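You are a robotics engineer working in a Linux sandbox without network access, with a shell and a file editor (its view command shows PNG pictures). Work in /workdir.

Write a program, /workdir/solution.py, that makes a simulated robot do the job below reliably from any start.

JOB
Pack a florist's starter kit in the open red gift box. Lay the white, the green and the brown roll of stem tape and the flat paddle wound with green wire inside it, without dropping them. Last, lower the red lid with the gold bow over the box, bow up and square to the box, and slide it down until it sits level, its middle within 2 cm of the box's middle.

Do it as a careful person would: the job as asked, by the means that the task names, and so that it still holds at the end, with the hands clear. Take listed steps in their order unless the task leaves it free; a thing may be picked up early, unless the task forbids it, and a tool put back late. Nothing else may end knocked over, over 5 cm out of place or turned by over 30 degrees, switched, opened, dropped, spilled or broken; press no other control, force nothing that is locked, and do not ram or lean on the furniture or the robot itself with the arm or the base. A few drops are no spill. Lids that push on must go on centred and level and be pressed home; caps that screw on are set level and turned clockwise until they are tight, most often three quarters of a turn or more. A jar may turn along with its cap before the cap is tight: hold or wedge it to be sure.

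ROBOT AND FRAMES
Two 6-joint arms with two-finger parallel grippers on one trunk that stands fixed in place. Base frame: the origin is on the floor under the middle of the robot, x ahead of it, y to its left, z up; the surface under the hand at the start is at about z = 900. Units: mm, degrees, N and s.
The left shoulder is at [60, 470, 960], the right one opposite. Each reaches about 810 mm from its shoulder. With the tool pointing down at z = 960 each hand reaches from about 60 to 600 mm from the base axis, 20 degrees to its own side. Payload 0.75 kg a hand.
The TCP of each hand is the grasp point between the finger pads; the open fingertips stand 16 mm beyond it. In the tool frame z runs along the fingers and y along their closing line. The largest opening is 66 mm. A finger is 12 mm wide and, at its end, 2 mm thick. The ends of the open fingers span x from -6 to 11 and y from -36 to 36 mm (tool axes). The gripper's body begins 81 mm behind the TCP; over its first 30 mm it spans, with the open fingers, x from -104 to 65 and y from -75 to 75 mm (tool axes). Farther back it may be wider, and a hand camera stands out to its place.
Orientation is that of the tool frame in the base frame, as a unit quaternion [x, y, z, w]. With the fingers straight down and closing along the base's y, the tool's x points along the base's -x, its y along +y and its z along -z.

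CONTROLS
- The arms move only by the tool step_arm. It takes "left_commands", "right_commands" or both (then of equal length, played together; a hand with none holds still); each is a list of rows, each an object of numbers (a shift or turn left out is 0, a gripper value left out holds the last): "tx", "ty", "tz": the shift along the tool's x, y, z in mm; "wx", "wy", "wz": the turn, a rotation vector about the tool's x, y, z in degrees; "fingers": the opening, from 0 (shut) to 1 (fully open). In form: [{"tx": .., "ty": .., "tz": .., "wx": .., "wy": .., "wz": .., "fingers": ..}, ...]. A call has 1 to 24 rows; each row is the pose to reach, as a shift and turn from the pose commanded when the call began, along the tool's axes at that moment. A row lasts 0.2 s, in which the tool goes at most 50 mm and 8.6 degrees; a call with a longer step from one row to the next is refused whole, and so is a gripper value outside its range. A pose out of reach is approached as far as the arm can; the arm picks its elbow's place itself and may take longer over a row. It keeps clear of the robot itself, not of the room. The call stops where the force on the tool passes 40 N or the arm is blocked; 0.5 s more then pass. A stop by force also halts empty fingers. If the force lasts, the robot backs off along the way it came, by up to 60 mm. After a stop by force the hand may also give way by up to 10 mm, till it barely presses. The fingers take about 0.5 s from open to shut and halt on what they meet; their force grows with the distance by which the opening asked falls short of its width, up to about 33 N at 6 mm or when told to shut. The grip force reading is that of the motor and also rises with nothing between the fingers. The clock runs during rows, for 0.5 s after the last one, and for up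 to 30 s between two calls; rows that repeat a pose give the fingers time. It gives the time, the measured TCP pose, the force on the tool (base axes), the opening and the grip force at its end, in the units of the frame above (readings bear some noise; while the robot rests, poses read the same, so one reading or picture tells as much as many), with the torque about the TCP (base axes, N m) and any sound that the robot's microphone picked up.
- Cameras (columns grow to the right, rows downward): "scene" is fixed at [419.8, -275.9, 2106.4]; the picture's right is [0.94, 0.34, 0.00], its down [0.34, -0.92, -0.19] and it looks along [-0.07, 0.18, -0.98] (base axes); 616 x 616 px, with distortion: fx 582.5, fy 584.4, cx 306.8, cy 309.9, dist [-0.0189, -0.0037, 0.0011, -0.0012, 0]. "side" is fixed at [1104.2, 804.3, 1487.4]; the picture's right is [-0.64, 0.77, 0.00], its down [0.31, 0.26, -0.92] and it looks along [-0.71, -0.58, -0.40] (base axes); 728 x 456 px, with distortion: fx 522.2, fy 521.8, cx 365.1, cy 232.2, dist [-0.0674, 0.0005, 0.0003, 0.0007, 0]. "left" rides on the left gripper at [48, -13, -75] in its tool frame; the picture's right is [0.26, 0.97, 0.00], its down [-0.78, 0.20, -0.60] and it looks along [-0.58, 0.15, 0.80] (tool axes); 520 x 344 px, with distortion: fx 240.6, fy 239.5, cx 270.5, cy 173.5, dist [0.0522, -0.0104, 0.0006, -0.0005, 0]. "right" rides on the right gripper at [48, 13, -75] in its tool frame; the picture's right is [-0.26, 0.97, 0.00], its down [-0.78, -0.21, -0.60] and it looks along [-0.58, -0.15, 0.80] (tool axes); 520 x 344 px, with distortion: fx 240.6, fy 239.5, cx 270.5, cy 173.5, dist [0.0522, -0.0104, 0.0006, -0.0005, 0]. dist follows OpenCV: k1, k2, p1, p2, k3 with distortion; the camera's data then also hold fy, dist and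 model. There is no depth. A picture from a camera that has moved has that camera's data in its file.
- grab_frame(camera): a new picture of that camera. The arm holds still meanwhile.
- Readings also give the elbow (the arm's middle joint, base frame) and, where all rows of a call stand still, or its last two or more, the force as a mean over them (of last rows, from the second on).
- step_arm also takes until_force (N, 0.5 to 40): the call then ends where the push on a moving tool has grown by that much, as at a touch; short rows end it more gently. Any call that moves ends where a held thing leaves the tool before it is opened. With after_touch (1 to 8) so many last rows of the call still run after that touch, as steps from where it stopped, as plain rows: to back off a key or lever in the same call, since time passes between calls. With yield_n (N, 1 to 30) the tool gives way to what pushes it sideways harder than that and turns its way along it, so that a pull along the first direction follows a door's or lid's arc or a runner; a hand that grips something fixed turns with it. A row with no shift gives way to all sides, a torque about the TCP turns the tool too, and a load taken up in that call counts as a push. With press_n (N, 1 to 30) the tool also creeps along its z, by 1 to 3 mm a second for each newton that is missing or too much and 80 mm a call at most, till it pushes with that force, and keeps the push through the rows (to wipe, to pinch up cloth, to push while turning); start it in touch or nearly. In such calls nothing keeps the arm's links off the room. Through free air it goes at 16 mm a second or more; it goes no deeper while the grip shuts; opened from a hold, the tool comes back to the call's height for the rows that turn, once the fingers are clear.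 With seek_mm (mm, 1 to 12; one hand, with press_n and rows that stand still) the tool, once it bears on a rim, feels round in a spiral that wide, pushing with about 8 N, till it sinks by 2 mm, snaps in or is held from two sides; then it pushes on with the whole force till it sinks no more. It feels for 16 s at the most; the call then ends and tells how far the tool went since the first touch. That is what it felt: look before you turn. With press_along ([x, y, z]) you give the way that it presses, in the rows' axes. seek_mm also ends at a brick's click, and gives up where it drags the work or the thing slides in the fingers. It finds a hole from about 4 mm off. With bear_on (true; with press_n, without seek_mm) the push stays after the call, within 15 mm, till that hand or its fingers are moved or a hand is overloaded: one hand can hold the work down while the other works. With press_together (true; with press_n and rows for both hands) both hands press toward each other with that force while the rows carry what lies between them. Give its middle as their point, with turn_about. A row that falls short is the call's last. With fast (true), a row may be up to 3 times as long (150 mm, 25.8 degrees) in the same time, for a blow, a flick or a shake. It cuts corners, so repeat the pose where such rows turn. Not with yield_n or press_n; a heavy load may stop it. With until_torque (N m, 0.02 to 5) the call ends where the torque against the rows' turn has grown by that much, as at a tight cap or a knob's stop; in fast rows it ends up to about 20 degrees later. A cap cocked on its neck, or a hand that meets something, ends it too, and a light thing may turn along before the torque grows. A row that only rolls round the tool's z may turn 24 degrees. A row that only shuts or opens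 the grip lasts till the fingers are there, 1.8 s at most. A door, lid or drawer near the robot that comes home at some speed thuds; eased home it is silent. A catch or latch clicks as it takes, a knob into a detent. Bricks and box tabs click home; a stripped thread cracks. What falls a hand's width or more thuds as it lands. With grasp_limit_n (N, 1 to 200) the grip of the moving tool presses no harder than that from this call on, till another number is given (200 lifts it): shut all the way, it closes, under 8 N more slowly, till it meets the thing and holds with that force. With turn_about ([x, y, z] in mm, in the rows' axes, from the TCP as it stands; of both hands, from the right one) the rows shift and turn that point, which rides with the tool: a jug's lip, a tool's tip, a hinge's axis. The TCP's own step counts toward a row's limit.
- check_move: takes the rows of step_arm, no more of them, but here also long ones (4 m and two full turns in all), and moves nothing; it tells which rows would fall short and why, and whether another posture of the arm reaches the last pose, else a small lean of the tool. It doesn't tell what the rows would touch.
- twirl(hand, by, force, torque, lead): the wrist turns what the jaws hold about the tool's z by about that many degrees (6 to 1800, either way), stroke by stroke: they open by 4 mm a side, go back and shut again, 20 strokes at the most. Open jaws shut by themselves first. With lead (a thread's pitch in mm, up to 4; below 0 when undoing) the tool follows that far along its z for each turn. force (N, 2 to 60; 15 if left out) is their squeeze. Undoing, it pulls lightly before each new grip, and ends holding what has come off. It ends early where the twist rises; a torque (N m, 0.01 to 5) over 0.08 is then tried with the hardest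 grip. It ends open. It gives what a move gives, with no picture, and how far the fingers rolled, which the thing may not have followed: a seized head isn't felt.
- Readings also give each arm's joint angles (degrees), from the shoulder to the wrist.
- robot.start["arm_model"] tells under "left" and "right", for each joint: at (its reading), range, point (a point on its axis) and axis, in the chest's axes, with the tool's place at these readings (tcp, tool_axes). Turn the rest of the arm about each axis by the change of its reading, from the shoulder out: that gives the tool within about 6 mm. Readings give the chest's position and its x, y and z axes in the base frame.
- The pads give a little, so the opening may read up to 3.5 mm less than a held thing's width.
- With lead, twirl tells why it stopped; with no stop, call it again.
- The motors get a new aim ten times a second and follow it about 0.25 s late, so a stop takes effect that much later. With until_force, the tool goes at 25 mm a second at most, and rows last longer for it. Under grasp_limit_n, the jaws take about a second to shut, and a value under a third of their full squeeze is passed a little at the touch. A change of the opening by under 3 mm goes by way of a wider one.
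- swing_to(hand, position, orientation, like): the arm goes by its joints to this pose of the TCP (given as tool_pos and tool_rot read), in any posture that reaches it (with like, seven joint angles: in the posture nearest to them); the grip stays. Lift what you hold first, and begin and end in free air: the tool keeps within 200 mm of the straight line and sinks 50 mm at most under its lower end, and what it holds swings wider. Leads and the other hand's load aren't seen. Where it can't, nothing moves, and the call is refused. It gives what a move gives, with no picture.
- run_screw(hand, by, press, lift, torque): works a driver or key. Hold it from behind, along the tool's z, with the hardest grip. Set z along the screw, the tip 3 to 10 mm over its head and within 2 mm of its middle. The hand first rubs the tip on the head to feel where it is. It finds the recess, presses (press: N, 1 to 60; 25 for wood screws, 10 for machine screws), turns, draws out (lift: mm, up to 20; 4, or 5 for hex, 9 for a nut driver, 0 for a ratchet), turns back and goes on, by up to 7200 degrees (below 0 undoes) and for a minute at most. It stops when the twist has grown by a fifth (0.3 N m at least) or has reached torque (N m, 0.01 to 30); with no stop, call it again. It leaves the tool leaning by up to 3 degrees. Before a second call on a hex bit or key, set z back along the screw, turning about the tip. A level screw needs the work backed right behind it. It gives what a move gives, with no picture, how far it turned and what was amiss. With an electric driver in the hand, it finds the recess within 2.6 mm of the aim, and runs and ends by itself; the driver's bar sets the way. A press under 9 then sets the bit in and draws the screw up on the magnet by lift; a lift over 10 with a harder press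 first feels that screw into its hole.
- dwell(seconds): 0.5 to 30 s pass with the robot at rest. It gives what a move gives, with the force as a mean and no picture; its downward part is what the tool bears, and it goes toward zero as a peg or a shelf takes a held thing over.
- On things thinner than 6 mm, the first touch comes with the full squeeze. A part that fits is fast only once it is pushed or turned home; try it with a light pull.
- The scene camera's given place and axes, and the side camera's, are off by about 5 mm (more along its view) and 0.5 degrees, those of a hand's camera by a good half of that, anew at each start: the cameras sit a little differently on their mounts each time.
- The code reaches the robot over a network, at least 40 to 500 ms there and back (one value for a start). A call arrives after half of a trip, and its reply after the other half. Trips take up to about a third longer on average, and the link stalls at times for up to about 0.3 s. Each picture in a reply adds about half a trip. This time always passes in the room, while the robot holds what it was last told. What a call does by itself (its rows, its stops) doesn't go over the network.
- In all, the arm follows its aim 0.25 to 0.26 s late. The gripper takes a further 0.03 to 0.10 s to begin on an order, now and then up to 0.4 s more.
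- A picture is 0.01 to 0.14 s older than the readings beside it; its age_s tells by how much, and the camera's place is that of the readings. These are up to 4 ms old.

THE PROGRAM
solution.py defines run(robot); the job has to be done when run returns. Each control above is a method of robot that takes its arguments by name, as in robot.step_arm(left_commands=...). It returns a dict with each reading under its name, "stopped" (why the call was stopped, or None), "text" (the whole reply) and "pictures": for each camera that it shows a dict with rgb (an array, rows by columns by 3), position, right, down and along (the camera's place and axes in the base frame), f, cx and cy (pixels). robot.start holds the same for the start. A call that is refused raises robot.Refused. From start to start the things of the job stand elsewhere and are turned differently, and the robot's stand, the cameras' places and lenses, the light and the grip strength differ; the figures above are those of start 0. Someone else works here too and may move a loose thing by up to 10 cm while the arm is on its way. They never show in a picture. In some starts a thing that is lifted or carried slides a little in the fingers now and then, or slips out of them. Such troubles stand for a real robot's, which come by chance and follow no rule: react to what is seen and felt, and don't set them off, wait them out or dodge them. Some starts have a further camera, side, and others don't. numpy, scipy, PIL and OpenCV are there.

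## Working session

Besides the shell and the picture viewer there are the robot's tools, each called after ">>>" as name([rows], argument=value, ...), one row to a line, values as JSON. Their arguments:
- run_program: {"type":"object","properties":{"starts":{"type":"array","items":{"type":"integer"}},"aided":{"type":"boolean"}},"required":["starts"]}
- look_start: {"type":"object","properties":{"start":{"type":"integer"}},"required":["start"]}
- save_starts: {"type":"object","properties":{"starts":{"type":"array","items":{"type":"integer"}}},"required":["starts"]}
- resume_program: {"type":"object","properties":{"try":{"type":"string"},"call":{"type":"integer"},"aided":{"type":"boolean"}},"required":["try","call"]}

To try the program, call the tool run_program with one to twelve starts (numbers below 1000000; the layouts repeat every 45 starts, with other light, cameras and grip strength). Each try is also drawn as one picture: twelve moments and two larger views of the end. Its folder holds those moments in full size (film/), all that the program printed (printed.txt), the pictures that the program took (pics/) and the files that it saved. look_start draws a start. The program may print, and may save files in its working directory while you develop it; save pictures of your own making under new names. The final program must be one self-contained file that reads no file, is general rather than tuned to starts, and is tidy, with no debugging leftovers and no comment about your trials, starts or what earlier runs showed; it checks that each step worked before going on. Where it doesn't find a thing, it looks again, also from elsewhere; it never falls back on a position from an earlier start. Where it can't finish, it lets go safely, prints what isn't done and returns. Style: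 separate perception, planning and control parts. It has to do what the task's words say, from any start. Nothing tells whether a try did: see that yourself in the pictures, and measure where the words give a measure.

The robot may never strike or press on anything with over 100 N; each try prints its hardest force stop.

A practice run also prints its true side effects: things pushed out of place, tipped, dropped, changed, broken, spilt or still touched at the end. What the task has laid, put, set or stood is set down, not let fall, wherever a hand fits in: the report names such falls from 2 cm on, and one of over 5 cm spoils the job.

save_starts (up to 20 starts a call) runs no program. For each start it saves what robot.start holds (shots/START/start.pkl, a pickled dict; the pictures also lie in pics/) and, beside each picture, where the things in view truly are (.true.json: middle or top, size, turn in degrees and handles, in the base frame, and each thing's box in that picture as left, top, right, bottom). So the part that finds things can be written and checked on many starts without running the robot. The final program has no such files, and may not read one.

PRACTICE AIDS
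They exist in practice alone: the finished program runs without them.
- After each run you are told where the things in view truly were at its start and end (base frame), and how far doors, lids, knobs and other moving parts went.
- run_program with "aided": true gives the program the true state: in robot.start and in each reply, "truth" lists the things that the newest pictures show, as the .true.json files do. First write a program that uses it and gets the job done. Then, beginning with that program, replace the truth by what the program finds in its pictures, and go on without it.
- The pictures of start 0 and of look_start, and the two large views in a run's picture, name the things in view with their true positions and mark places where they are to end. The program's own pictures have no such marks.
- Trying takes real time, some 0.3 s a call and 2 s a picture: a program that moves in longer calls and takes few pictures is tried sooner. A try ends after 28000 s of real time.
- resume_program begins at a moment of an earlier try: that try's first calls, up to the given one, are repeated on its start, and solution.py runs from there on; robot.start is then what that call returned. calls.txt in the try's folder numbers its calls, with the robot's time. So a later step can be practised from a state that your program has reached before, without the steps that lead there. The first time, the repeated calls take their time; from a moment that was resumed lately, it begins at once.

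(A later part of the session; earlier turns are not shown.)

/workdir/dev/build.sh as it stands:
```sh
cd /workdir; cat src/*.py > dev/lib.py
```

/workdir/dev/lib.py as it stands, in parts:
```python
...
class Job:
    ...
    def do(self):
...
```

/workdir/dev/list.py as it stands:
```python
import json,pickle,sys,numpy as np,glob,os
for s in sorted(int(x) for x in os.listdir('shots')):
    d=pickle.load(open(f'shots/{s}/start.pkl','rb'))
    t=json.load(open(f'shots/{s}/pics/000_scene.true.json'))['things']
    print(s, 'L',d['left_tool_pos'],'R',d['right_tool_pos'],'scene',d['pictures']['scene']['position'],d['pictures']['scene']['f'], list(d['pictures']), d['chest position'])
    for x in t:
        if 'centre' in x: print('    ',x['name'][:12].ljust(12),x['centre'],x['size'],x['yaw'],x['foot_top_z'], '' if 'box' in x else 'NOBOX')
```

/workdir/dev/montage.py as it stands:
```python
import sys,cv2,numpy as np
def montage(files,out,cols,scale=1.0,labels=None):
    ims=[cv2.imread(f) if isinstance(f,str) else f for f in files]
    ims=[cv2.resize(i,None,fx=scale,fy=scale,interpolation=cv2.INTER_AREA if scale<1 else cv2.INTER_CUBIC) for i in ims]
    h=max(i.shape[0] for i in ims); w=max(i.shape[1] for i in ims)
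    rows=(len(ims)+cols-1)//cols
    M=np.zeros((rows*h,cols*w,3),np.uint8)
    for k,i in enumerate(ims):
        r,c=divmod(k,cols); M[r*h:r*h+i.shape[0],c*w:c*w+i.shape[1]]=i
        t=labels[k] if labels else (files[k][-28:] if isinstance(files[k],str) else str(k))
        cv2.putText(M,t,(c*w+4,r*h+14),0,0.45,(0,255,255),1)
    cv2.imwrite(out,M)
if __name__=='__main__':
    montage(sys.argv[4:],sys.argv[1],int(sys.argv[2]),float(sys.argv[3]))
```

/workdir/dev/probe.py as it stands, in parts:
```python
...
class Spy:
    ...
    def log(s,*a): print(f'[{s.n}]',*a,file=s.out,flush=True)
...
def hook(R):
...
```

```bash
cd /workdir; cat src/e_planning.py src/f_control.py
```

```text
# ======================================================================================
# Planning: which arm takes a thing, how, and where it sets it down
# ======================================================================================

STRETCH_LIMIT = 587.0
EMPTY_TRAVEL_Z = 1080.0
CARRY_Z = TABLE_Z + BOX_HEIGHT + 32
HOOK_TILT, HOOK_DEPTH, HOOK_CLEAR, HOOK_PUSH = 7.0, 8.0, 8.0, 6.0


def tool_pose(point, facing, lean):
    """The fingers close across the facing, and lean from straight down toward it."""
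    return Pose(point, turn(facing * UP) @ turn((0, 180 - lean, 0)))


def raised(arm, pose, height):
    """The pose higher up, and leaning outward as much more as the arm needs to reach it."""
    pose = pose.shifted(height * UP)
    axis = direction(arm.outward(pose.p) - 90)
    for _ in range(6):
        excess = arm.stretch(pose) - STRETCH_LIMIT
        if excess < 0.2:
            break
        pose = pose.nudged(np.r_[0, 0, 0, axis * min(excess / 3, 12)])
    return pose


def pinch(point, lean, ground):
    """The hand that has a point between its pads, with the fingertips just clear of the ground."""
    sine, cosine = np.sin(np.radians(lean)), np.cos(np.radians(lean))
    depth = (point[2] - ground - 2.5 - 5.3 * sine) / cosine
    return tool_pose(point, 0, lean) @ Pose((-3, 0, depth - FINGER_REACH))


def hand_points(opening):
    """Points on the edges of the fingers and of the underside of the gripper."""
    lines = []
    for side in (-1, 1):
        edges = [[(x0, 0.5, FINGER_REACH), (x1, 24, -40), (x2, 29, -52), (x2, 29, -80), (x2, 3, -80), (x2, 3, -50)]
                 for x0, x1, x2 in ((-2, -19, -27), (8.5, 20, 24))]
        lines += [(np.array(edge) + (0, opening / 2, 0)) * (1, side, 1) for edge in edges]
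    for (x0, x1), y, z in (((-22, 34), 77, -80), ((-104, -22), 25, -80), ((34, 65), 32, -72)):
        lines.append(np.array([(x0, -y, z), (x1, -y, z), (x1, y, z), (x0, y, z)], float))
    return np.concatenate([dotted(line, 9) for line in lines])


@dataclass
class Handling:
    """The ways to hold a thing (hand poses in its axes), its width in them and the opening round it."""
    grips: Pose
    costs: np.ndarray
    width: float
    opening: float


def handling(points, leans, ground, cost_of_lean, width, opening):
    ways = list(itertools.product(points, leans))
    return Handling(Pose.array([pinch(point, lean, ground) for point, lean in ways]),
                    np.array([cost_of_lean * lean + 0.03 * abs(point[0]) for point, lean in ways]), width, opening)


ROLL_HANDLING = handling([(0, y, 8) for y in both(21.5)], (0, 6, 12, 17, 22, 27, 32), 0, 0.08, 21.2, 39)
PADDLE_HANDLING = handling([(x, 0, 9) for x in (0, -20)], (0, 10, 18, 25, 32, 39), 0, 0.05, 49.3, 64)
LID_HANDLING = handling([(0, 0, 42)], (0, 10, 18, 25, 31, 37, 43, 49, 55), LID_HEIGHT, 0.05, 15.3, 42)


def handling_of(thing):
    return {"lid": LID_HANDLING, "paddle": PADDLE_HANDLING}.get(thing.name, ROLL_HANDLING)


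@dataclass
class Leg:
    """One carry: the arm, the thing's pose to start from, the hand on it, and the pose to end in."""
    arm: ArmModel
    start: Pose
    grip: Pose
    end: Pose
    final: bool
    merit: float


class Planner:
    """Rates ways of carrying one thing by the room that they leave, in mm; under ROOM is too tight."""

    ROOM, AMPLE, RELAY_COST = 2.0, 9.0, 2.5
    YAWS = np.arange(0, 360, 15.0)

    def __init__(self, world, thing):
        self.world, self.thing = world, thing
        self.handling = handling_of(thing)
        self.others = [other for other in world.known() if other is not thing]
        self.hand_points = hand_points(self.handling.opening)
        self.foot = thing.foot()

    def room(self, points, ground):
        gaps = [other.gap(points, ground + 1.5) for other in self.others] + [self.world.table.gap(points)]
        return np.min(gaps, axis=0).min(axis=-1)

    def rate(self, arm, poses, grips):
        """The merit of each of the thing's poses (rows) with each grip (columns) for an arm."""
        hands = poses[:, None] @ grips
        sample = raised(arm, tool_pose(poses.p.mean(axis=0), arm.outward(poses.p.mean(axis=0)), 0), 0)
        readings = hands.shifted(arm.linkage.wrist(arm.reading_for(sample)) - arm.linkage.wrist(sample))
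        joints, spare = arm.linkage.joints(readings), STRETCH_LIMIT - arm.linkage.stretch(readings)
        roll, bend, facing = np.abs(np.moveaxis(joints[..., 3:], -1, 0))
        possible = (spare > 0) & (spare < 320) & (roll < 95) & (bend > 18) & (bend < 118) & (facing < 112)
        merit = np.where(possible, np.minimum(self.ROOM + 0.15 * spare, self.AMPLE), -np.inf)
        for ground in np.unique(poses.p[:, 2].round()):
            chosen = possible & (poses.p[:, 2].round() == ground)[:, None]
            if chosen.any():
                merit[chosen] = np.minimum(merit[chosen], self.room(hands[chosen].apply(self.hand_points), ground))
        return np.where(merit >= self.ROOM, merit - 0.008 * facing, -np.inf)

    def alike(self, pose):
        """The poses in which the thing would lie just as in this one."""
        yaws = np.arange(0, 360, self.thing.period) if self.thing.period else self.YAWS
        return Pose.array([pose @ Pose.level(0, 0, 0, yaw) for yaw in yaws])

    def lid_goals(self):
        """The lid square on the box, as high as where it has to be level."""
        box = self.world.box.world
        poses = [box @ Pose.level(0, 0, BOX_HEIGHT, yaw) for yaw in range(0, 360, 90)]
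        return Pose.array(poses), np.full(len(poses), self.AMPLE)

    def packing_goals(self):
        """Poses in the box, on its floor or on what lies there, with the most that each may merit."""
        box = self.world.box.world
        packed = [other for other in self.others if other.parent is self.world.box]
        spots = [(x, y) for x, y in itertools.product(range(-42, 43, 7), repeat=2)
                 if packed or np.hypot(x, y) < 26]
        poses, merits = [], []
        for (x, y), yaw in itertools.product(spots + [other.pose.p[:2] for other in packed], self.thing.yaws(15)):
            pose = box @ Pose.level(x, y, BOX_FLOOR, yaw)
            pose, footing = self.lowered(pose, packed)
            merit = min(0.45 * footing - 4, self.world.box.gap(pose.apply(self.foot) + UP, pose.p[2] + 1.5).min())
            if merit >= self.ROOM and pose.p[2] + PADDLE_HEIGHT < box.p[2] + BOX_HEIGHT - 3:
                poses.append(self.alike(pose))
                merits += [merit - 0.08 * max(np.hypot(x, y) - 12, 0)] * len(poses[-1].p)
        if not poses:
            return None
        return Pose(np.concatenate([a.p for a in poses]), np.concatenate([a.R for a in poses])), np.array(merits)

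    def lowered(self, pose, packed):
        """The pose come to rest on what is under it, and how far it is from tipping off."""
        points = pose.apply(self.foot)
        heights, bearing = np.full(len(points), pose.p[2]), np.ones(len(points), bool)
        for other in sorted(packed, key=lambda other: other.world.p[2]):
            top = other.corners()[:, 2].max()
            gaps = other.gap(points * (1, 1, 0) + (top - 6) * UP)
            heights[gaps < 4], bearing[gaps < 4] = top, gaps[gaps < 4] < 1
        arms = (points - pose.p)[bearing & (heights > heights.max() - 1)]
        footing = (arms @ direction(self.YAWS).T).max(axis=0).min() if len(arms) else 0
        return pose.shifted((heights.max() - pose.p[2]) * UP), footing

    def table_spots(self):
        """Spots between the arms where the thing lies clear of all else, however it is turned."""
        radius = np.linalg.norm(self.foot, axis=1).max()
        spots = np.array([(x, y, TABLE_Z) for x in range(290, 640, 35) for y in range(-315, 316, 35)], float)
        for spot in spots[self.world.table.inside(spots) > 0.7 * radius + 25]:
            poses = Pose.array([Pose.level(*spot, yaw) for yaw in self.YAWS])
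            room = self.room(poses.apply(self.foot) + 6 * UP, TABLE_Z) - 4
            if room.max() >= self.ROOM:
                yield poses, np.where(room >= self.ROOM, room, -np.inf)

    def next_leg(self, holder=None):
        """The best leg to the goal, or to a spot on the table from where the goal can be reached."""
        thing, ways, arms = self.thing, self.handling, self.world.arms
        goals = self.lid_goals() if thing is self.world.lid else self.packing_goals()
        if goals is None:
            return None
        if holder:
            starts, grips, costs = Pose.array([thing.world]), Pose.array([thing.pose.inverse()]), np.zeros(1)
            taking = {holder: np.full((1, 1), self.AMPLE)}
        else:
            starts, grips, costs = self.alike(thing.world), ways.grips, ways.costs
            taking = {arm: self.rate(arm, starts, grips) for arm in arms}

        def best_leg(arm, ends, limits, final):
            merits = np.minimum(self.rate(arm, ends, grips), limits[:, None])
            merits = joined(taking[arm].max(axis=0), merits) - costs
            end, grip = np.unravel_index(merits.argmax(), merits.shape)
            return Leg(arm, starts[taking[arm][:, grip].argmax()], grips[grip], ends[end], final,
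                       merits[end, grip] - self.RELAY_COST * (not final))

        legs = [best_leg(arm, *goals, True) for arm in taking]
        if max(leg.merit for leg in legs) < self.AMPLE - self.RELAY_COST - 1.5:
            ending = {arm: np.minimum(self.rate(arm, goals[0], ways.grips), goals[1][:, None]).max(axis=0)
                      for arm in arms}
            alike = len(self.alike(Pose()).p)
            for poses, room in self.table_spots():
                onward = np.max([(joined(ending[arm], self.rate(arm, poses, ways.grips)) - ways.costs).max(axis=1)
                                 for arm in arms if ending[arm].max() > -np.inf] + [room - np.inf], axis=0)
                onward = np.minimum(np.tile(onward.reshape(alike, -1).max(axis=0), alike), room)
                if onward.max() - self.RELAY_COST > max(leg.merit for leg in legs):
                    legs += [best_leg(arm, poses, onward, False) for arm in taking]
        leg = max(legs, key=lambda leg: leg.merit)
        return leg if leg.merit > -np.inf else None


def joined(first, second):
    """The merit of two steps together: mostly that of the worse one."""
    return 0.85 * np.minimum(first, second) + 0.15 * np.maximum(first, second)


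def hooked(level, shoulder, tilt, depth, out):
    """The lid near its level pose on the rim: its corner toward the shoulder tilted down and put
    depth below the rim and out from the box's corner."""
    corners = direction(level.yaw + np.arange(45, 360, 90))
    toward = corners[np.argmax(corners @ (shoulder - level.p))]
    pivot = Pose(level.p + toward * LID_HALF * np.sqrt(2))
    return pivot.nudged(np.r_[toward * out - UP * depth, np.cross(UP, toward) * tilt]) @ pivot.inverse() @ level


# ======================================================================================
# Control: moves of one arm. All poses are those of the true hand.
# ======================================================================================

class Trouble(Exception):
    """A step didn't go as it should."""


class Arm(ArmModel):
    """Friction leaves each joint anywhere within its play of the command, so commands lead by it."""

    PLAY = np.array([0.25, 1.8, 0.85, 0.2, 0.4, 0.3])
    ROWS, ROW_SHIFT, ROW_TURN = 24, 48.0, 8.3
    ROW_KEYS = ("tx", "ty", "tz", "wx", "wy", "wz")

    def __init__(self, robot, side):
        super().__init__(robot.start, side)
        self.robot = robot
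        self.command = self.reading
        self.play_middle = np.array([0, -0.8, 0, 0, 0, 0])

    def send(self, commands, opening=None, **options):
        """Plays the commanded poses as rows, and raises Trouble where the arm stops short."""
        rows, origin = [], self.command
        for command in commands:
            step = origin.inverse() @ command
            rows.append(dict(zip(self.ROW_KEYS, map(float, np.r_[step.p, turn_vector(step.R)]))))
            if opening is not None:
                rows[-1]["fingers"] = float(np.clip(opening / FULL_OPENING, 0, 1))
        reply = self.robot.step_arm(**{self.side + "_commands": rows}, **options)
        self.read(reply)
        self.command = commands[-1]
        if reply["stopped"] or "out of reach" in reply["text"]:
            self.command = self.reading
            raise Trouble(f"the {self.side} arm stopped short: {reply['stopped'] or 'out of reach'}")

    def lag(self):
        return wrap(self.linkage.joints(self.command) - self.joints)

    def follow(self, poses, opening=None, touching=False):
        """Takes the hand through the poses, a row each."""
        commands, joints, lag = [self.command], self.joints, self.lag()
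        direction, before = np.zeros(6), self.joints
        for pose in poses:
            reading = self.reading_for(pose)
            if self.linkage.stretch(reading) > STRETCH_LIMIT + 8:
                raise Trouble(f"the way is out of the {self.side} arm's reach")
            aim = self.linkage.joints(reading)
            moves = np.abs(aim - joints) > 0.1 * self.PLAY
            direction = np.where(moves, np.sign(aim - joints), direction)
            joints = np.where(moves, aim, joints)
            lag = np.where(moves, self.play_middle + direction * self.PLAY / 2, lag)
            commands += commands[-1].way_to(self.linkage.chain(aim + lag)[0], self.ROW_SHIFT, self.ROW_TURN)
        for first in range(1, len(commands), self.ROWS):
            self.send(commands[first:first + self.ROWS], opening)
        if not touching:
            lag = self.lag()
            middle = np.clip(self.play_middle, lag - self.PLAY / 2, lag + self.PLAY / 2)
            moved = (direction != 0) & (np.abs(self.joints - before) > 0.15)
            self.play_middle = np.where(moved, lag - direction * self.PLAY / 2, middle)

    def move(self, goal, pace=15.0, **options):
        self.follow(self.hand.pose.way_to(goal, pace), **options)

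    def miss(self, goal):
        return self.hand.pose.step_to(goal)

    def set_opening(self, opening):
        self.send([self.command] * 2, opening)

    def travel(self, goal, height=EMPTY_TRAVEL_Z, opening=None):
        """Up to the height, across by the joints, and down to the goal."""
        ends = [raised(self, pose, max(height - pose.p[2], 0)) for pose in (self.hand.pose, goal)]
        first, last = (self.linkage.joints(pose) for pose in ends)
        sweep = np.abs(last - first)
        count = int(max(sweep[:2].max() / 3, sweep.max() / 6)) + 1
        across = [self.linkage.chain(first + (last - first) * (k + 1) / count)[0] for k in range(count)]
        across = [pose.shifted(UP * max(height - pose.p[2], 0)) for pose in across]
        self.follow(self.hand.pose.way_to(ends[0], 20) + ends[:1] + across + ends[1].way_to(goal, 20), opening)

    def park(self):
        """Out of the way. The last swing names the pose outright, so the command is known afterwards."""
        home = tool_pose(self.linkage.shoulder + (220, 0, 200), 0, 0)
        self.travel(home)
        self.read(self.robot.swing_to(hand=self.side, position=home.p.tolist(), like=self.joint_readings,
                                      orientation=Rotation.from_matrix(home.R).as_quat().tolist()))
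        self.command = home
```

```bash
cd /workdir; cat src/g_job.py dev/probe.py; cat solution.py
```

```text
# ======================================================================================
# The job
# ======================================================================================

class Job:
    ROUNDS = 30

    def __init__(self, robot):
        self.arms = [Arm(robot, side) for side in ("left", "right")]
        self.world = World(robot, self.arms)

    def expect(self, arm, doubts, **options):
        """Looks from the hand, and raises Trouble if a thing isn't about where it should be."""
        fit = self.world.look(arm, doubts, **options)
        for thing in doubts:
            if fit.due[thing] >= 25 and not fit.confirms(thing, 0.45):
                raise Trouble(f"the {thing.name} isn't where it was expected")

    def calibrate(self, arm):
        """Looks at the box from the hand, to learn where the hand truly is."""
        box, shoulder = self.world.box.pose.p, arm.linkage.shoulder
        distance = min(length((box - shoulder)[:2]) - 150, 490)
        for aside in (0, 14, -14):
            facing = arm.outward(box) + aside
            arm.travel(tool_pose(shoulder + direction(facing) * distance + 120 * UP, facing - 2 * aside, 0),
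                       opening=40)
            if self.world.look(arm, {}, reach=44).share() > 0.6:
                break
        arm.park()

    def take(self, thing, leg):
        arm, ways = leg.arm, handling_of(thing)
        thing.parent, thing.pose = None, leg.start
        arm.travel(raised(arm, thing.pose @ leg.grip, 70), opening=ways.opening)
        for height, pace in ((30, 10), (14, 6), (0, 4)):
            self.expect(arm, {thing: thing.loose(3, 3)})
            arm.move(raised(arm, thing.pose @ leg.grip, height), pace, touching=height == 0)
        arm.set_opening(0)
        if abs(arm.opening - ways.width) > 4:
            arm.set_opening(ways.opening)
            raise Trouble(f"the fingers missed the {thing.name}")
        thing.attach(arm.hand)
        arm.move(raised(arm, arm.hand.pose, 25), 8)

    def check_hold(self, arm, thing, leg, others=(), **options):
        """Measures how the thing lies in the fingers, and where the others are."""
        if arm.opening < 3:
            raise Trouble(f"the {thing.name} has left the fingers")
        doubts = {other: other.loose(1.5, 0.8) for other in others}
        self.expect(arm, {thing: doubt(2, 2.5), **doubts}, **options)
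        slip = leg.grip.inverse().step_to(thing.pose)
        if length(slip[:3]) > 6 or length(slip[3:]) > 7:
            raise Trouble(f"the {thing.name} has slid in the fingers")

    def lay(self, thing, leg):
        """Carries the thing over and sets it down, in the box or on the table."""
        arm, box = leg.arm, self.world.box
        spot = Frame(leg.end)
        spot.attach(box if leg.final else None)
        above = raised(arm, spot.world @ thing.pose.inverse(), CARRY_Z - spot.world.p[2])
        arm.travel(above, above.p[2])
        for height, pace in ((14, 8), (-2.5, 4)):
            self.check_hold(arm, thing, leg, [box] if leg.final else [])
            arm.move(raised(arm, spot.world @ thing.pose.inverse(), height), pace, touching=height < 0)
        self.let_go(arm, thing, spot)
        self.expect(arm, {thing: thing.loose(3, 3)})

    def let_go(self, arm, thing, spot):
        arm.set_opening(handling_of(thing).opening)
        thing.parent, thing.pose = spot.parent, spot.pose
        arm.move(raised(arm, arm.hand.pose, 45), 8)

    def close(self, lid, leg):
        """Hooks one corner of the lid over the box's, which squares the two, and slides it down."""
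        arm, box = leg.arm, self.world.box
        rim = Frame(leg.end)
        rim.attach(box)

        def hand_for(tilt, depth, out):
            return hooked(rim.world, arm.linkage.shoulder, tilt, depth, out) @ lid.pose.inverse()

        above = raised(arm, hand_for(HOOK_TILT, 0, HOOK_CLEAR), 32)
        arm.travel(above, above.p[2] - 8)
        self.check_hold(arm, lid, leg, [box], with_scene=True)
        arm.move(raised(arm, hand_for(HOOK_TILT, 0, HOOK_CLEAR), 8), 6)
        self.check_hold(arm, lid, leg, [box], with_scene=True)
        arm.move(hand_for(HOOK_TILT, HOOK_DEPTH, HOOK_CLEAR), 4)
        arm.move(hand_for(HOOK_TILT, HOOK_DEPTH, -HOOK_PUSH), 2.5)
        arm.move(hand_for(0, HOOK_DEPTH + 4, -HOOK_PUSH - 2), 2.5, touching=True)
        arm.move(hand_for(0, LID_DEPTH + 3, -HOOK_PUSH - 2), 3, touching=True)
        self.world.look(arm, {lid: doubt(2, 3), box: box.loose(6, 3)}, with_scene=True)
        seat = Frame(rim.pose.shifted(-LID_DEPTH * UP), box)
        if lid.world.tilt > 3 or lid.world.p[2] > seat.world.p[2] + 6:
            raise Trouble("the lid didn't go down")
        self.let_go(arm, lid, seat)

    def withdraw(self, arm):
        thing = self.world.load(arm)
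        if thing and arm.opening < 3:
            thing.attach(None)
            thing.found, thing = False, None
        if thing:
            arm.move(raised(arm, arm.hand.pose, max(CARRY_Z - thing.world.p[2], 5)), 8)
        else:
            arm.park()

    def undone(self):
        return [thing for thing in self.world.kit + [self.world.lid] if thing.parent is not self.world.box]

    def advance(self, thing):
        holder = next((arm for arm in self.arms if thing.parent is arm.hand), None)
        if not (thing.found and self.world.box.found):
            raise Trouble(f"the {thing.name} or the box can't be seen")
        leg = Planner(self.world, thing).next_leg(holder)
        if leg is None:
            raise Trouble(f"no way found to bring the {thing.name} to the box")
        try:
            if not holder:
                self.take(thing, leg)
                self.check_hold(leg.arm, thing, leg)
            if thing is self.world.lid and leg.final:
                self.close(thing, leg)
            else:
                self.lay(thing, leg)
        finally:
            self.withdraw(leg.arm)

    def do(self):
        for arm in self.arms:
            arm.park()
        self.world.survey()
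        for arm in self.arms:
            self.calibrate(arm)
        for _ in range(self.ROUNDS):
            self.world.survey()
            if not self.undone():
                break
            try:
                self.advance(self.undone()[0])
            except Trouble as trouble:
                print("Trying again:", trouble)


def run(robot):
    Job(robot).do()
"""dev only: wraps the robot to keep truth, logs to a file, saves annotated pictures"""
from util import *
import lib, os, time, traceback
class Spy:
    def __init__(s,robot):
        s.r=robot; s.start=robot.start; s.Refused=robot.Refused; s.truth=robot.start.get('truth'); s.n=0; s.last=robot.start; s.out=open('log.txt','w')
    def __getattr__(s,k):
        f=getattr(s.r,k)
        def g(**kw):
            r=f(**kw); s.n+=1
            if r.get('truth'): s.truth=r['truth']
            if k!='grab_frame': s.last=r
            if r.get('stopped'): s.log('STOPPED',r['stopped'][:260])
            for key in r:
                if 'sound' in key or 'heard' in key: s.log('SOUND',key,r[key])
            return r
        return g
    def log(s,*a): print(f'[{s.n}]',*a,file=s.out,flush=True)
    def true(s,name,near=None):
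        if not s.truth: return ''
        T=s.truth['things'] if isinstance(s.truth,dict) else s.truth
        key={'box':'gift box','lid':'box lid','paddle':'paddle'}.get(name,'stem')
        c=[t for t in T or [] if 'centre' in t and t['name'].startswith(key)]
        if not c: return 'T?'
        t=min(c,key=lambda t:length(np.array(t['centre'])-near)) if near is not None else c[0]
        return "T(%.0f %.0f z%.0f-%.0f y%.0f t%.0f)"%(*t['centre'][:2],*t['foot_top_z'],t['yaw'],t['tilt'])
def fmt(P): return '(%.1f %.1f %.1f y%.1f t%.1f)'%(*P.p,P.yaw,P.tilt)
def v(a): return '['+' '.join('%.1f'%x for x in a)+']'
def fitstr(fit): return ' '.join(f'{b.name.split()[0] if b.name else "f"}:{int(fit.matched[b])}/{int(fit.due[b])}' for b in fit.due if fit.due[b])+f' c{fit.cost:.0f}'
def wrapm(cls,name,after=None,before=None):
    f=getattr(cls,name)
    def g(self,*a,**k):
        b=before(self,*a,**k) if before else None
        r=f(self,*a,**k)
        if after: after(self,r,b,*a,**k)
        return r
    setattr(cls,name,g)
def snap(spy,w,tag='',pic=None,arm='same'):
    pic=pic or w.lastpic; arm=w.lastarm if arm=='same' else arm
    im=draw(pic,w.known()+(arm.fingers if arm else []),w.bodies(),1.5); os.makedirs('an',exist_ok=True)
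    cv2.imwrite(f'an/{spy.n:03d}_{tag}.jpg',im)
def hook(R):
    log=R.log
    def pic(w,r,b,arm=None): w.lastpic,w.lastarm=r,arm; w.pics=(getattr(w,'pics',[])+[(r,arm)])[-2:]
    wrapm(World,'picture',pic)
    def look(w,fit,b,arm,doubts,**k):
        log('look',fitstr(fit),'dh',v(b[0].step_to(arm.hand.pose)),*[f'{t.name.split()[0]} d{v(p.step_to(t.pose))} {fmt(t.world)} {R.true(t.name,t.world.p)}' for t,p in b[1].items()])
        for p,a in w.pics[-2 if k.get('with_scene') else -1:]: snap(R,w,'look' if a else 'scene',p,a)
    wrapm(World,'look',look,lambda w,arm,doubts,**k:(arm.hand.pose,{t:t.pose for t in doubts}))
    def survey(w,r,b):
        log('survey',*[f"{t.name.split()[0]}{fmt(t.world) if t.found else ' LOST'}{R.true(t.name,t.world.p)}" for t in w.things if not t.found or not b[t][1] or length(b[t][0].p-t.world.p)>2.5]); snap(R,w,'survey')
    wrapm(World,'survey',survey,lambda w:{t:(t.world,t.found) for t in w.things})
    def leg(p,l,b,*a,**k):
        log('=== PLAN',p.thing.name,l and f'{l.arm.side} lean {180-l.grip.tilt:.0f} final {l.final} merit {l.merit:.1f} end {fmt(l.end)} stretch {l.arm.stretch(l.start@l.grip):.0f} {l.arm.stretch(l.end@l.grip):.0f}','%.0fs'%(time.time()-b))
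    wrapm(Planner,'next_leg',leg,lambda *a,**k:time.time())
    wrapm(Arm,'move',lambda a,r,b,goal,*x,**k: log('  miss',v(a.miss(goal)),'F',v(a.force),'w',a.opening))
    wrapm(Arm,'set_opening',lambda a,r,b,o: log('  opening',o,a.opening))
    wrapm(Trouble,'__init__',lambda e,r,b,m: log('TROUBLE',m[:150]))
    def pr(*a): log('PRINT',*a); print(*a)
    lib.print=pr
import sys; sys.path.insert(0,'/workdir/dev')
from probe import *
def run(robot):
    R=Spy(robot); hook(R); log=R.log
    J=Job(R); w=J.world; a=J.arms[1]; t=w.lid
    for x in J.arms: x.park()
    w.survey(); J.calibrate(a)
    LID_HANDLING.opening=48; LID_HANDLING.width=18
    todo=[(90,30),(45,35),(65,35),(25,35),(-45,20)]
    for k in range(7):
      if not todo: break
      o,lean=todo[0]
      try:
        az=a.outward(t.pose.p)
        if abs(wrap(t.pose.yaw+o-az))>90: t.pose=t.pose@Pose.level(0,0,0,180)
        grip=Pose.level(0,0,0,o)@pinch((0,0,42),lean,LID_HEIGHT); goal=lambda: t.pose@grip
        log('---',o,lean,a.stretch(goal()),R.true('lid'))
        a.travel(raised(a,goal(),60),1000,opening=46)
        for h in (28,12,0):
            J.expect(a,{t:t.loose(3,3)}); a.move(raised(a,goal(),h),6,touching=h<20)
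        todo.pop(0); w.picture(a); snap(R,w,'down'); log('DOWN',R.true('lid'))
        a.set_opening(0); w.picture(a); snap(R,w,'shut'); log('SHUT',a.opening,R.true('lid'))
        base=a.hand.pose; t.attach(a.hand); a.move(raised(a,base,30),10)
        w.look(a,{t:doubt(3,15)},reach=40); snap(R,w,'held');  log('HELD',a.opening,R.true('lid'))
        a.move(base.shifted(-2*UP),5,touching=True); a.set_opening(46); t.attach(None); t.pose=Pose.level(*t.pose.p[:2],900,t.pose.yaw)
        a.move(raised(a,base,50),8)
      except Trouble as e: pass
      a.park(); w.survey()
```

```bash
cd /workdir; sh dev/build.sh; cat > solution.py <<'E'
import sys; sys.path.insert(0,'/workdir/dev')
from probe import *
def run(robot):
    R=Spy(robot); hook(R); Job.ROUNDS=14
    try: Job(R).do()
    except Exception: R.log(traceback.format_exc()); traceback.print_exc()
E
cp solution.py dev/full.py; python3 dev/list.py | head -40; cat dev/util.py
```

```text
0 L [251.5, 659.5, 1152.6] R [276.5, -88.2, 1158.1] scene [ 419.8 -275.9 2106.4] 582.5 ['scene', 'right', 'left', 'side'] [-0.1, 0.0, 960.1]
     stem tape    [587.0, 200.0, 906.0] [66.0, 66.0, 13.0] -23.0 [900.0, 913.0] 
     stem tape    [478.0, 215.0, 906.0] [66.0, 66.0, 13.0] 2.0 [900.0, 913.0] 
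     stem tape    [315.0, 67.0, 906.0] [66.0, 66.0, 13.0] 165.0 [900.0, 913.0] 
     paddle of fl [351.0, -126.0, 909.0] [120.0, 50.0, 18.0] -106.0 [900.0, 918.0] 
     box lid      [527.0, -317.0, 926.0] [169.0, 169.0, 52.0] -34.0 [900.0, 952.0] 
     gift box     [536.0, 28.0, 936.0] [161.0, 161.0, 72.0] 156.0 [900.0, 972.0] 
1 L [282.4, 214.2, 1159.2] R [300.3, -470.3, 1158.6] scene [ 729.6 -134.  1967.6] 469.7 ['scene', 'right', 'left', 'side'] [-0.0, -0.1, 960.0]
     stem tape    [499.0, 326.0, 906.0] [66.0, 66.0, 13.0] -126.0 [900.0, 913.0] 
     stem tape    [372.0, 395.0, 906.0] [66.0, 66.0, 13.0] -158.0 [900.0, 913.0] 
     stem tape    [343.0, 185.0, 906.0] [66.0, 66.0, 13.0] -154.0 [900.0, 913.0] 
     paddle of fl [319.0, -61.0, 909.0] [120.0, 50.0, 18.0] 35.0 [900.0, 918.0] 
     box lid      [567.0, -188.0, 926.0] [169.0, 169.0, 52.0] -21.0 [900.0, 952.0] 
     gift box     [561.0, 67.0, 936.0] [161.0, 161.0, 72.0] 17.0 [900.0, 972.0] 
2 L [298.0, 192.2, 1180.2] R [271.9, -101.5, 1158.1] scene [ 549.4  -56.  1962. ] 534.7 ['scene', 'right', 'left', 'side'] [-0.0, 0.0, 960.1]
     stem tape    [495.0, 262.0, 906.0] [66.0, 66.0, 13.0] 158.0 [900.0, 913.0] 
     stem tape    [369.0, 290.0, 906.0] [66.0, 66.0, 13.0] -93.0 [900.0, 913.0] 
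     stem tape    [358.0, 100.0, 906.0] [66.0, 66.0, 13.0] 38.0 [900.0, 913.0] 
     paddle of fl [373.0, -60.0, 909.0] [120.0, 50.0, 18.0] 86.0 [900.0, 918.0] 
     box lid      [541.0, -221.0, 926.0] [169.0, 169.0, 52.0] -178.0 [900.0, 952.0] 
     gift box     [538.0, -7.0, 936.0] [161.0, 161.0, 72.0] 106.0 [900.0, 972.0] 
3 L [300.4, 470.1, 1158.4] R [300.2, -188.6, 1158.9] scene [ 319.2  191.3 2084.3] 808.0 ['scene', 'right', 'left', 'side'] [-0.1, 0.0, 959.8]
     stem tape    [457.0, 183.0, 906.0] [66.0, 66.0, 13.0] -70.0 [900.0, 913.0] 
     stem tape    [323.0, 75.0, 906.0] [66.0, 66.0, 13.0] -18.0 [900.0, 913.0] 
     stem tape    [325.0, -41.0, 906.0] [66.0, 66.0, 13.0] -38.0 [900.0, 913.0] 
     paddle of fl [312.0, -192.0, 909.0] [120.0, 50.0, 18.0] 104.0 [900.0, 918.0] 
     box lid      [502.0, -361.0, 926.0] [169.0, 169.0, 52.0] -87.0 [900.0, 952.0] 
     gift box     [481.0, -58.0, 936.0] [161.0, 161.0, 72.0] 4.0 [900.0, 972.0] 
4 L [260.7, 649.3, 1149.1] R [260.4, -127.2, 1158.2] scene [ 444.7 -127.4 2106.6] 632.0 ['scene', 'right', 'left', 'side'] [-0.2, 0.0, 959.8]
     stem tape    [577.0, 186.0, 906.0] [66.0, 66.0, 13.0] 143.0 [900.0, 913.0] 
     stem tape    [431.0, 239.0, 906.0] [66.0, 66.0, 13.0] -140.0 [900.0, 913.0] 
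     stem tape    [310.0, 32.0, 906.0] [66.0, 66.0, 13.0] 73.0 [900.0, 913.0] 
     paddle of fl [315.0, -186.0, 909.0] [120.0, 50.0, 18.0] 48.0 [900.0, 918.0] 
     box lid      [489.0, -298.0, 926.0] [169.0, 169.0, 52.0] -82.0 [900.0, 952.0] 
     gift box     [525.0, -15.0, 936.0] [161.0, 161.0, 72.0] -100.0 [900.0, 972.0] 
5 L [284.4, 211.7, 1159.0] R [300.6, -469.9, 1158.6] scene [ 586.1  -85.1 1989.6] 482.9 ['scene', 'right', 'left', 'side'] [-0.0, -0.0, 960.0]
     stem tape    [468.0, 334.0, 906.0] [66.0, 66.0, 13.0] -172.0 [900.0, 913.0] 
     stem tape    [314.0, 248.0, 906.0] [66.0, 66.0, 13.0] 85.0 [900.0, 913.0] 
     stem tape    [327.0, 145.0, 906.0] [66.0, 66.0, 13.0] -21.0 [900.0, 913.0] 
     paddle of fl [309.0, -56.0, 909.0] [120.0, 50.0, 18.0] -75.0 [900.0, 918.0] 
import sys,json,pickle; sys.path.insert(0,'/workdir/dev')
from lib import *
from montage import montage
np.set_printoptions(precision=2,suppress=True,linewidth=170)
def truth_bodies(things,lid_yaw=0):
    out={}; cols=['white','green','brown']
    for t in things:
        if 'centre' not in t: continue
        p=Pose.level(t['centre'][0],t['centre'][1],t['foot_top_z'][0],t['yaw']); n=t['name']
        if n=='stem tape': c=cols.pop(0); out[c]=Frame(p,solids=roll_shape(c),name=c)
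        elif n=='gift box': out['box']=Frame(p,solids=box_shape(),name='box')
        elif n=='box lid': out['lid']=Frame(p@Pose.level(0,0,0,lid_yaw),solids=lid_shape(),name='lid')
        elif n.startswith('paddle'): out['paddle']=Frame(p,solids=paddle_shape(),name='paddle')
    return out
def shot(s):
    return pickle.load(open(f'/workdir/shots/{s}/start.pkl','rb')), json.load(open(f'/workdir/shots/{s}/pics/000_scene.true.json'))['things']
def draw(pic,tracked,bodies,z=2,crop=None):
    im=cv2.resize(pic.rgb[...,::-1].astype(np.uint8),None,fx=z,fy=z,interpolation=cv2.INTER_CUBIC)
    o=Outline(pic,list(tracked),list(bodies))
    if len(o.points):
        off,w=o.search(3)
        for p,f,k in zip(o.pixels,off,w):
            c=(255,255,0) if k>0.3 and abs(f)<1.5 else (255,0,255)
            cv2.circle(im,tuple(np.round(((p+0.5)*z-0.5)*8).astype(int)),6,c,-1,cv2.LINE_AA,3)
        if crop:
            c=(o.pixels.min(0)+o.pixels.max(0))/2*z; x,y=np.maximum(c-np.array(crop)/2,0).astype(int); im=im[y:y+crop[1],x:x+crop[0]]
    return im
def rpose(r,h): return Pose(r[h+'_tool_pos'],Rotation.from_quat(r[h+'_tool_rot']).as_matrix())
def handframes(r,h,data,mount=None):
    hand=Frame(rpose(r,h),name='hand'); w=r[h+'_gripper_width']
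    cam=Frame(mount or hand.pose.inverse()@Picture.given_pose(data),hand,name='cam')
    F=[Frame(Pose((0,s*w/2,0)),hand,finger_shape(s),name=f'f{s}') for s in (-1,1)]
    return hand,cam,FTraceback (most recent call last):
  File "/workdir/dev/list.py", line 7, in <module>
    if 'centre' in x: print('    ',x['name'][:12].ljust(12),x['centre'],x['size'],x['yaw'],x['foot_top_z'], '' if 'box' in x else 'NOBOX')
                      ~~~~~^^^^^^^^^^^^^^^^^^^^^^^^^^^^^^^^^^^^^^^^^^^^^^^^^^^^^^^^^^^^^^^^^^^^^^^^^^^^^^^^^^^^^^^^^^^^^^^^^^^^^^^^^^^^^^^
BrokenPipeError: [Errno 32] Broken pipe
```

>>> run_program(starts=[0,3], aided=true)

```text
start 0: the program ran to its end; ended at 339 s after 163 calls; force stops 0; side effects: none; picture: runs/011_start0/film.png
truly, at the start (base frame, mm): stem tape middle [587.0, 200.0, 906.0], turned -23.0 degrees; gift box top [536.0, 28.0, 904.0], turned 156.0 degrees; stem tape middle [478.0, 215.0, 906.0], turned 2.0 degrees; stem tape middle [315.0, 67.0, 906.0], turned 165.0 degrees; paddle of florist wire middle [351.0, -126.0, 909.0], turned -106.0 degrees; box lid middle [527.0, -317.0, 926.0], turned -34.0 degrees; gift box middle [536.0, 28.0, 936.0], turned 156.0 degrees
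truly, at the end (base frame, mm): stem tape middle [524.0, 39.0, 910.0], turned -18.0 degrees; gift box top [543.0, 32.0, 904.0], turned 156.0 degrees; stem tape middle [530.0, 37.0, 923.0], turned 7.0 degrees; stem tape middle [530.0, 37.0, 936.0], turned -164.0 degrees; paddle of florist wire middle [525.0, 32.0, 952.0], turned -114.0 degrees; box lid middle [543.0, 32.0, 972.0], turned 65.0 degrees; gift box middle [543.0, 32.0, 936.0], turned 156.0 degrees
truly, parts that move: leaf shine spray trigger turns from 0 (shut) to 20 (open) degrees: -0 at the start, -0 to -0 on the way, -0 at the end
Trying again: the box isn't where it was expected
Trying again: the box isn't where it was expected
Trying again: the paddle isn't where it was expected
Trying again: the box isn't where it was expected
Trying again: the paddle isn't where it was expected

start 3: the program ran to its end; ended at 208 s after 48 calls; force stops 0; side effects: none; picture: runs/011_start3/film.png
truly, at the start (base frame, mm): stem tape middle [457.0, 183.0, 906.0], turned -70.0 degrees; gift box top [481.0, -58.0, 904.0], turned 4.0 degrees; stem tape middle [323.0, 75.0, 906.0], turned -18.0 degrees; stem tape middle [325.0, -41.0, 906.0], turned -38.0 degrees; paddle of florist wire middle [312.0, -192.0, 909.0], turned 104.0 degrees; box lid middle [502.0, -361.0, 926.0], turned -87.0 degrees; gift box middle [481.0, -58.0, 936.0], turned 4.0 degrees
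truly, at the end (base frame, mm): stem tape middle [479.0, -38.0, 910.0], turned -109.0 degrees; gift box top [481.0, -58.0, 904.0], turned 4.0 degrees; stem tape middle [323.0, 75.0, 906.0], turned -18.0 degrees; stem tape middle [325.0, -41.0, 906.0], turned -38.0 degrees; paddle of florist wire middle [312.0, -192.0, 909.0], turned 104.0 degrees; box lid middle [502.0, -361.0, 926.0], turned -87.0 degrees; gift box middle [481.0, -58.0, 936.0], turned 4.0 degrees
Trying again: no way found to bring the green roll to the box
Trying again: no way found to bring the green roll to the box
Trying again: no way found to bring the green roll to the box
Trying again: no way found to bring the green roll to the box
Trying again: no way found to bring the green roll to the box
Trying again: no way found to bring the green roll to the box
Trying again: no way found to bring the green roll to the box
Trying again: no way found to bring the green roll to the box
Trying again: no way found to bring the green roll to the box
Trying again: no way found to bring the green roll to the box
Trying again: no way found to bring the green roll to the box
Trying again: no way found to bring the green roll to the box
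Trying again: no way found to bring the green roll to the box
```

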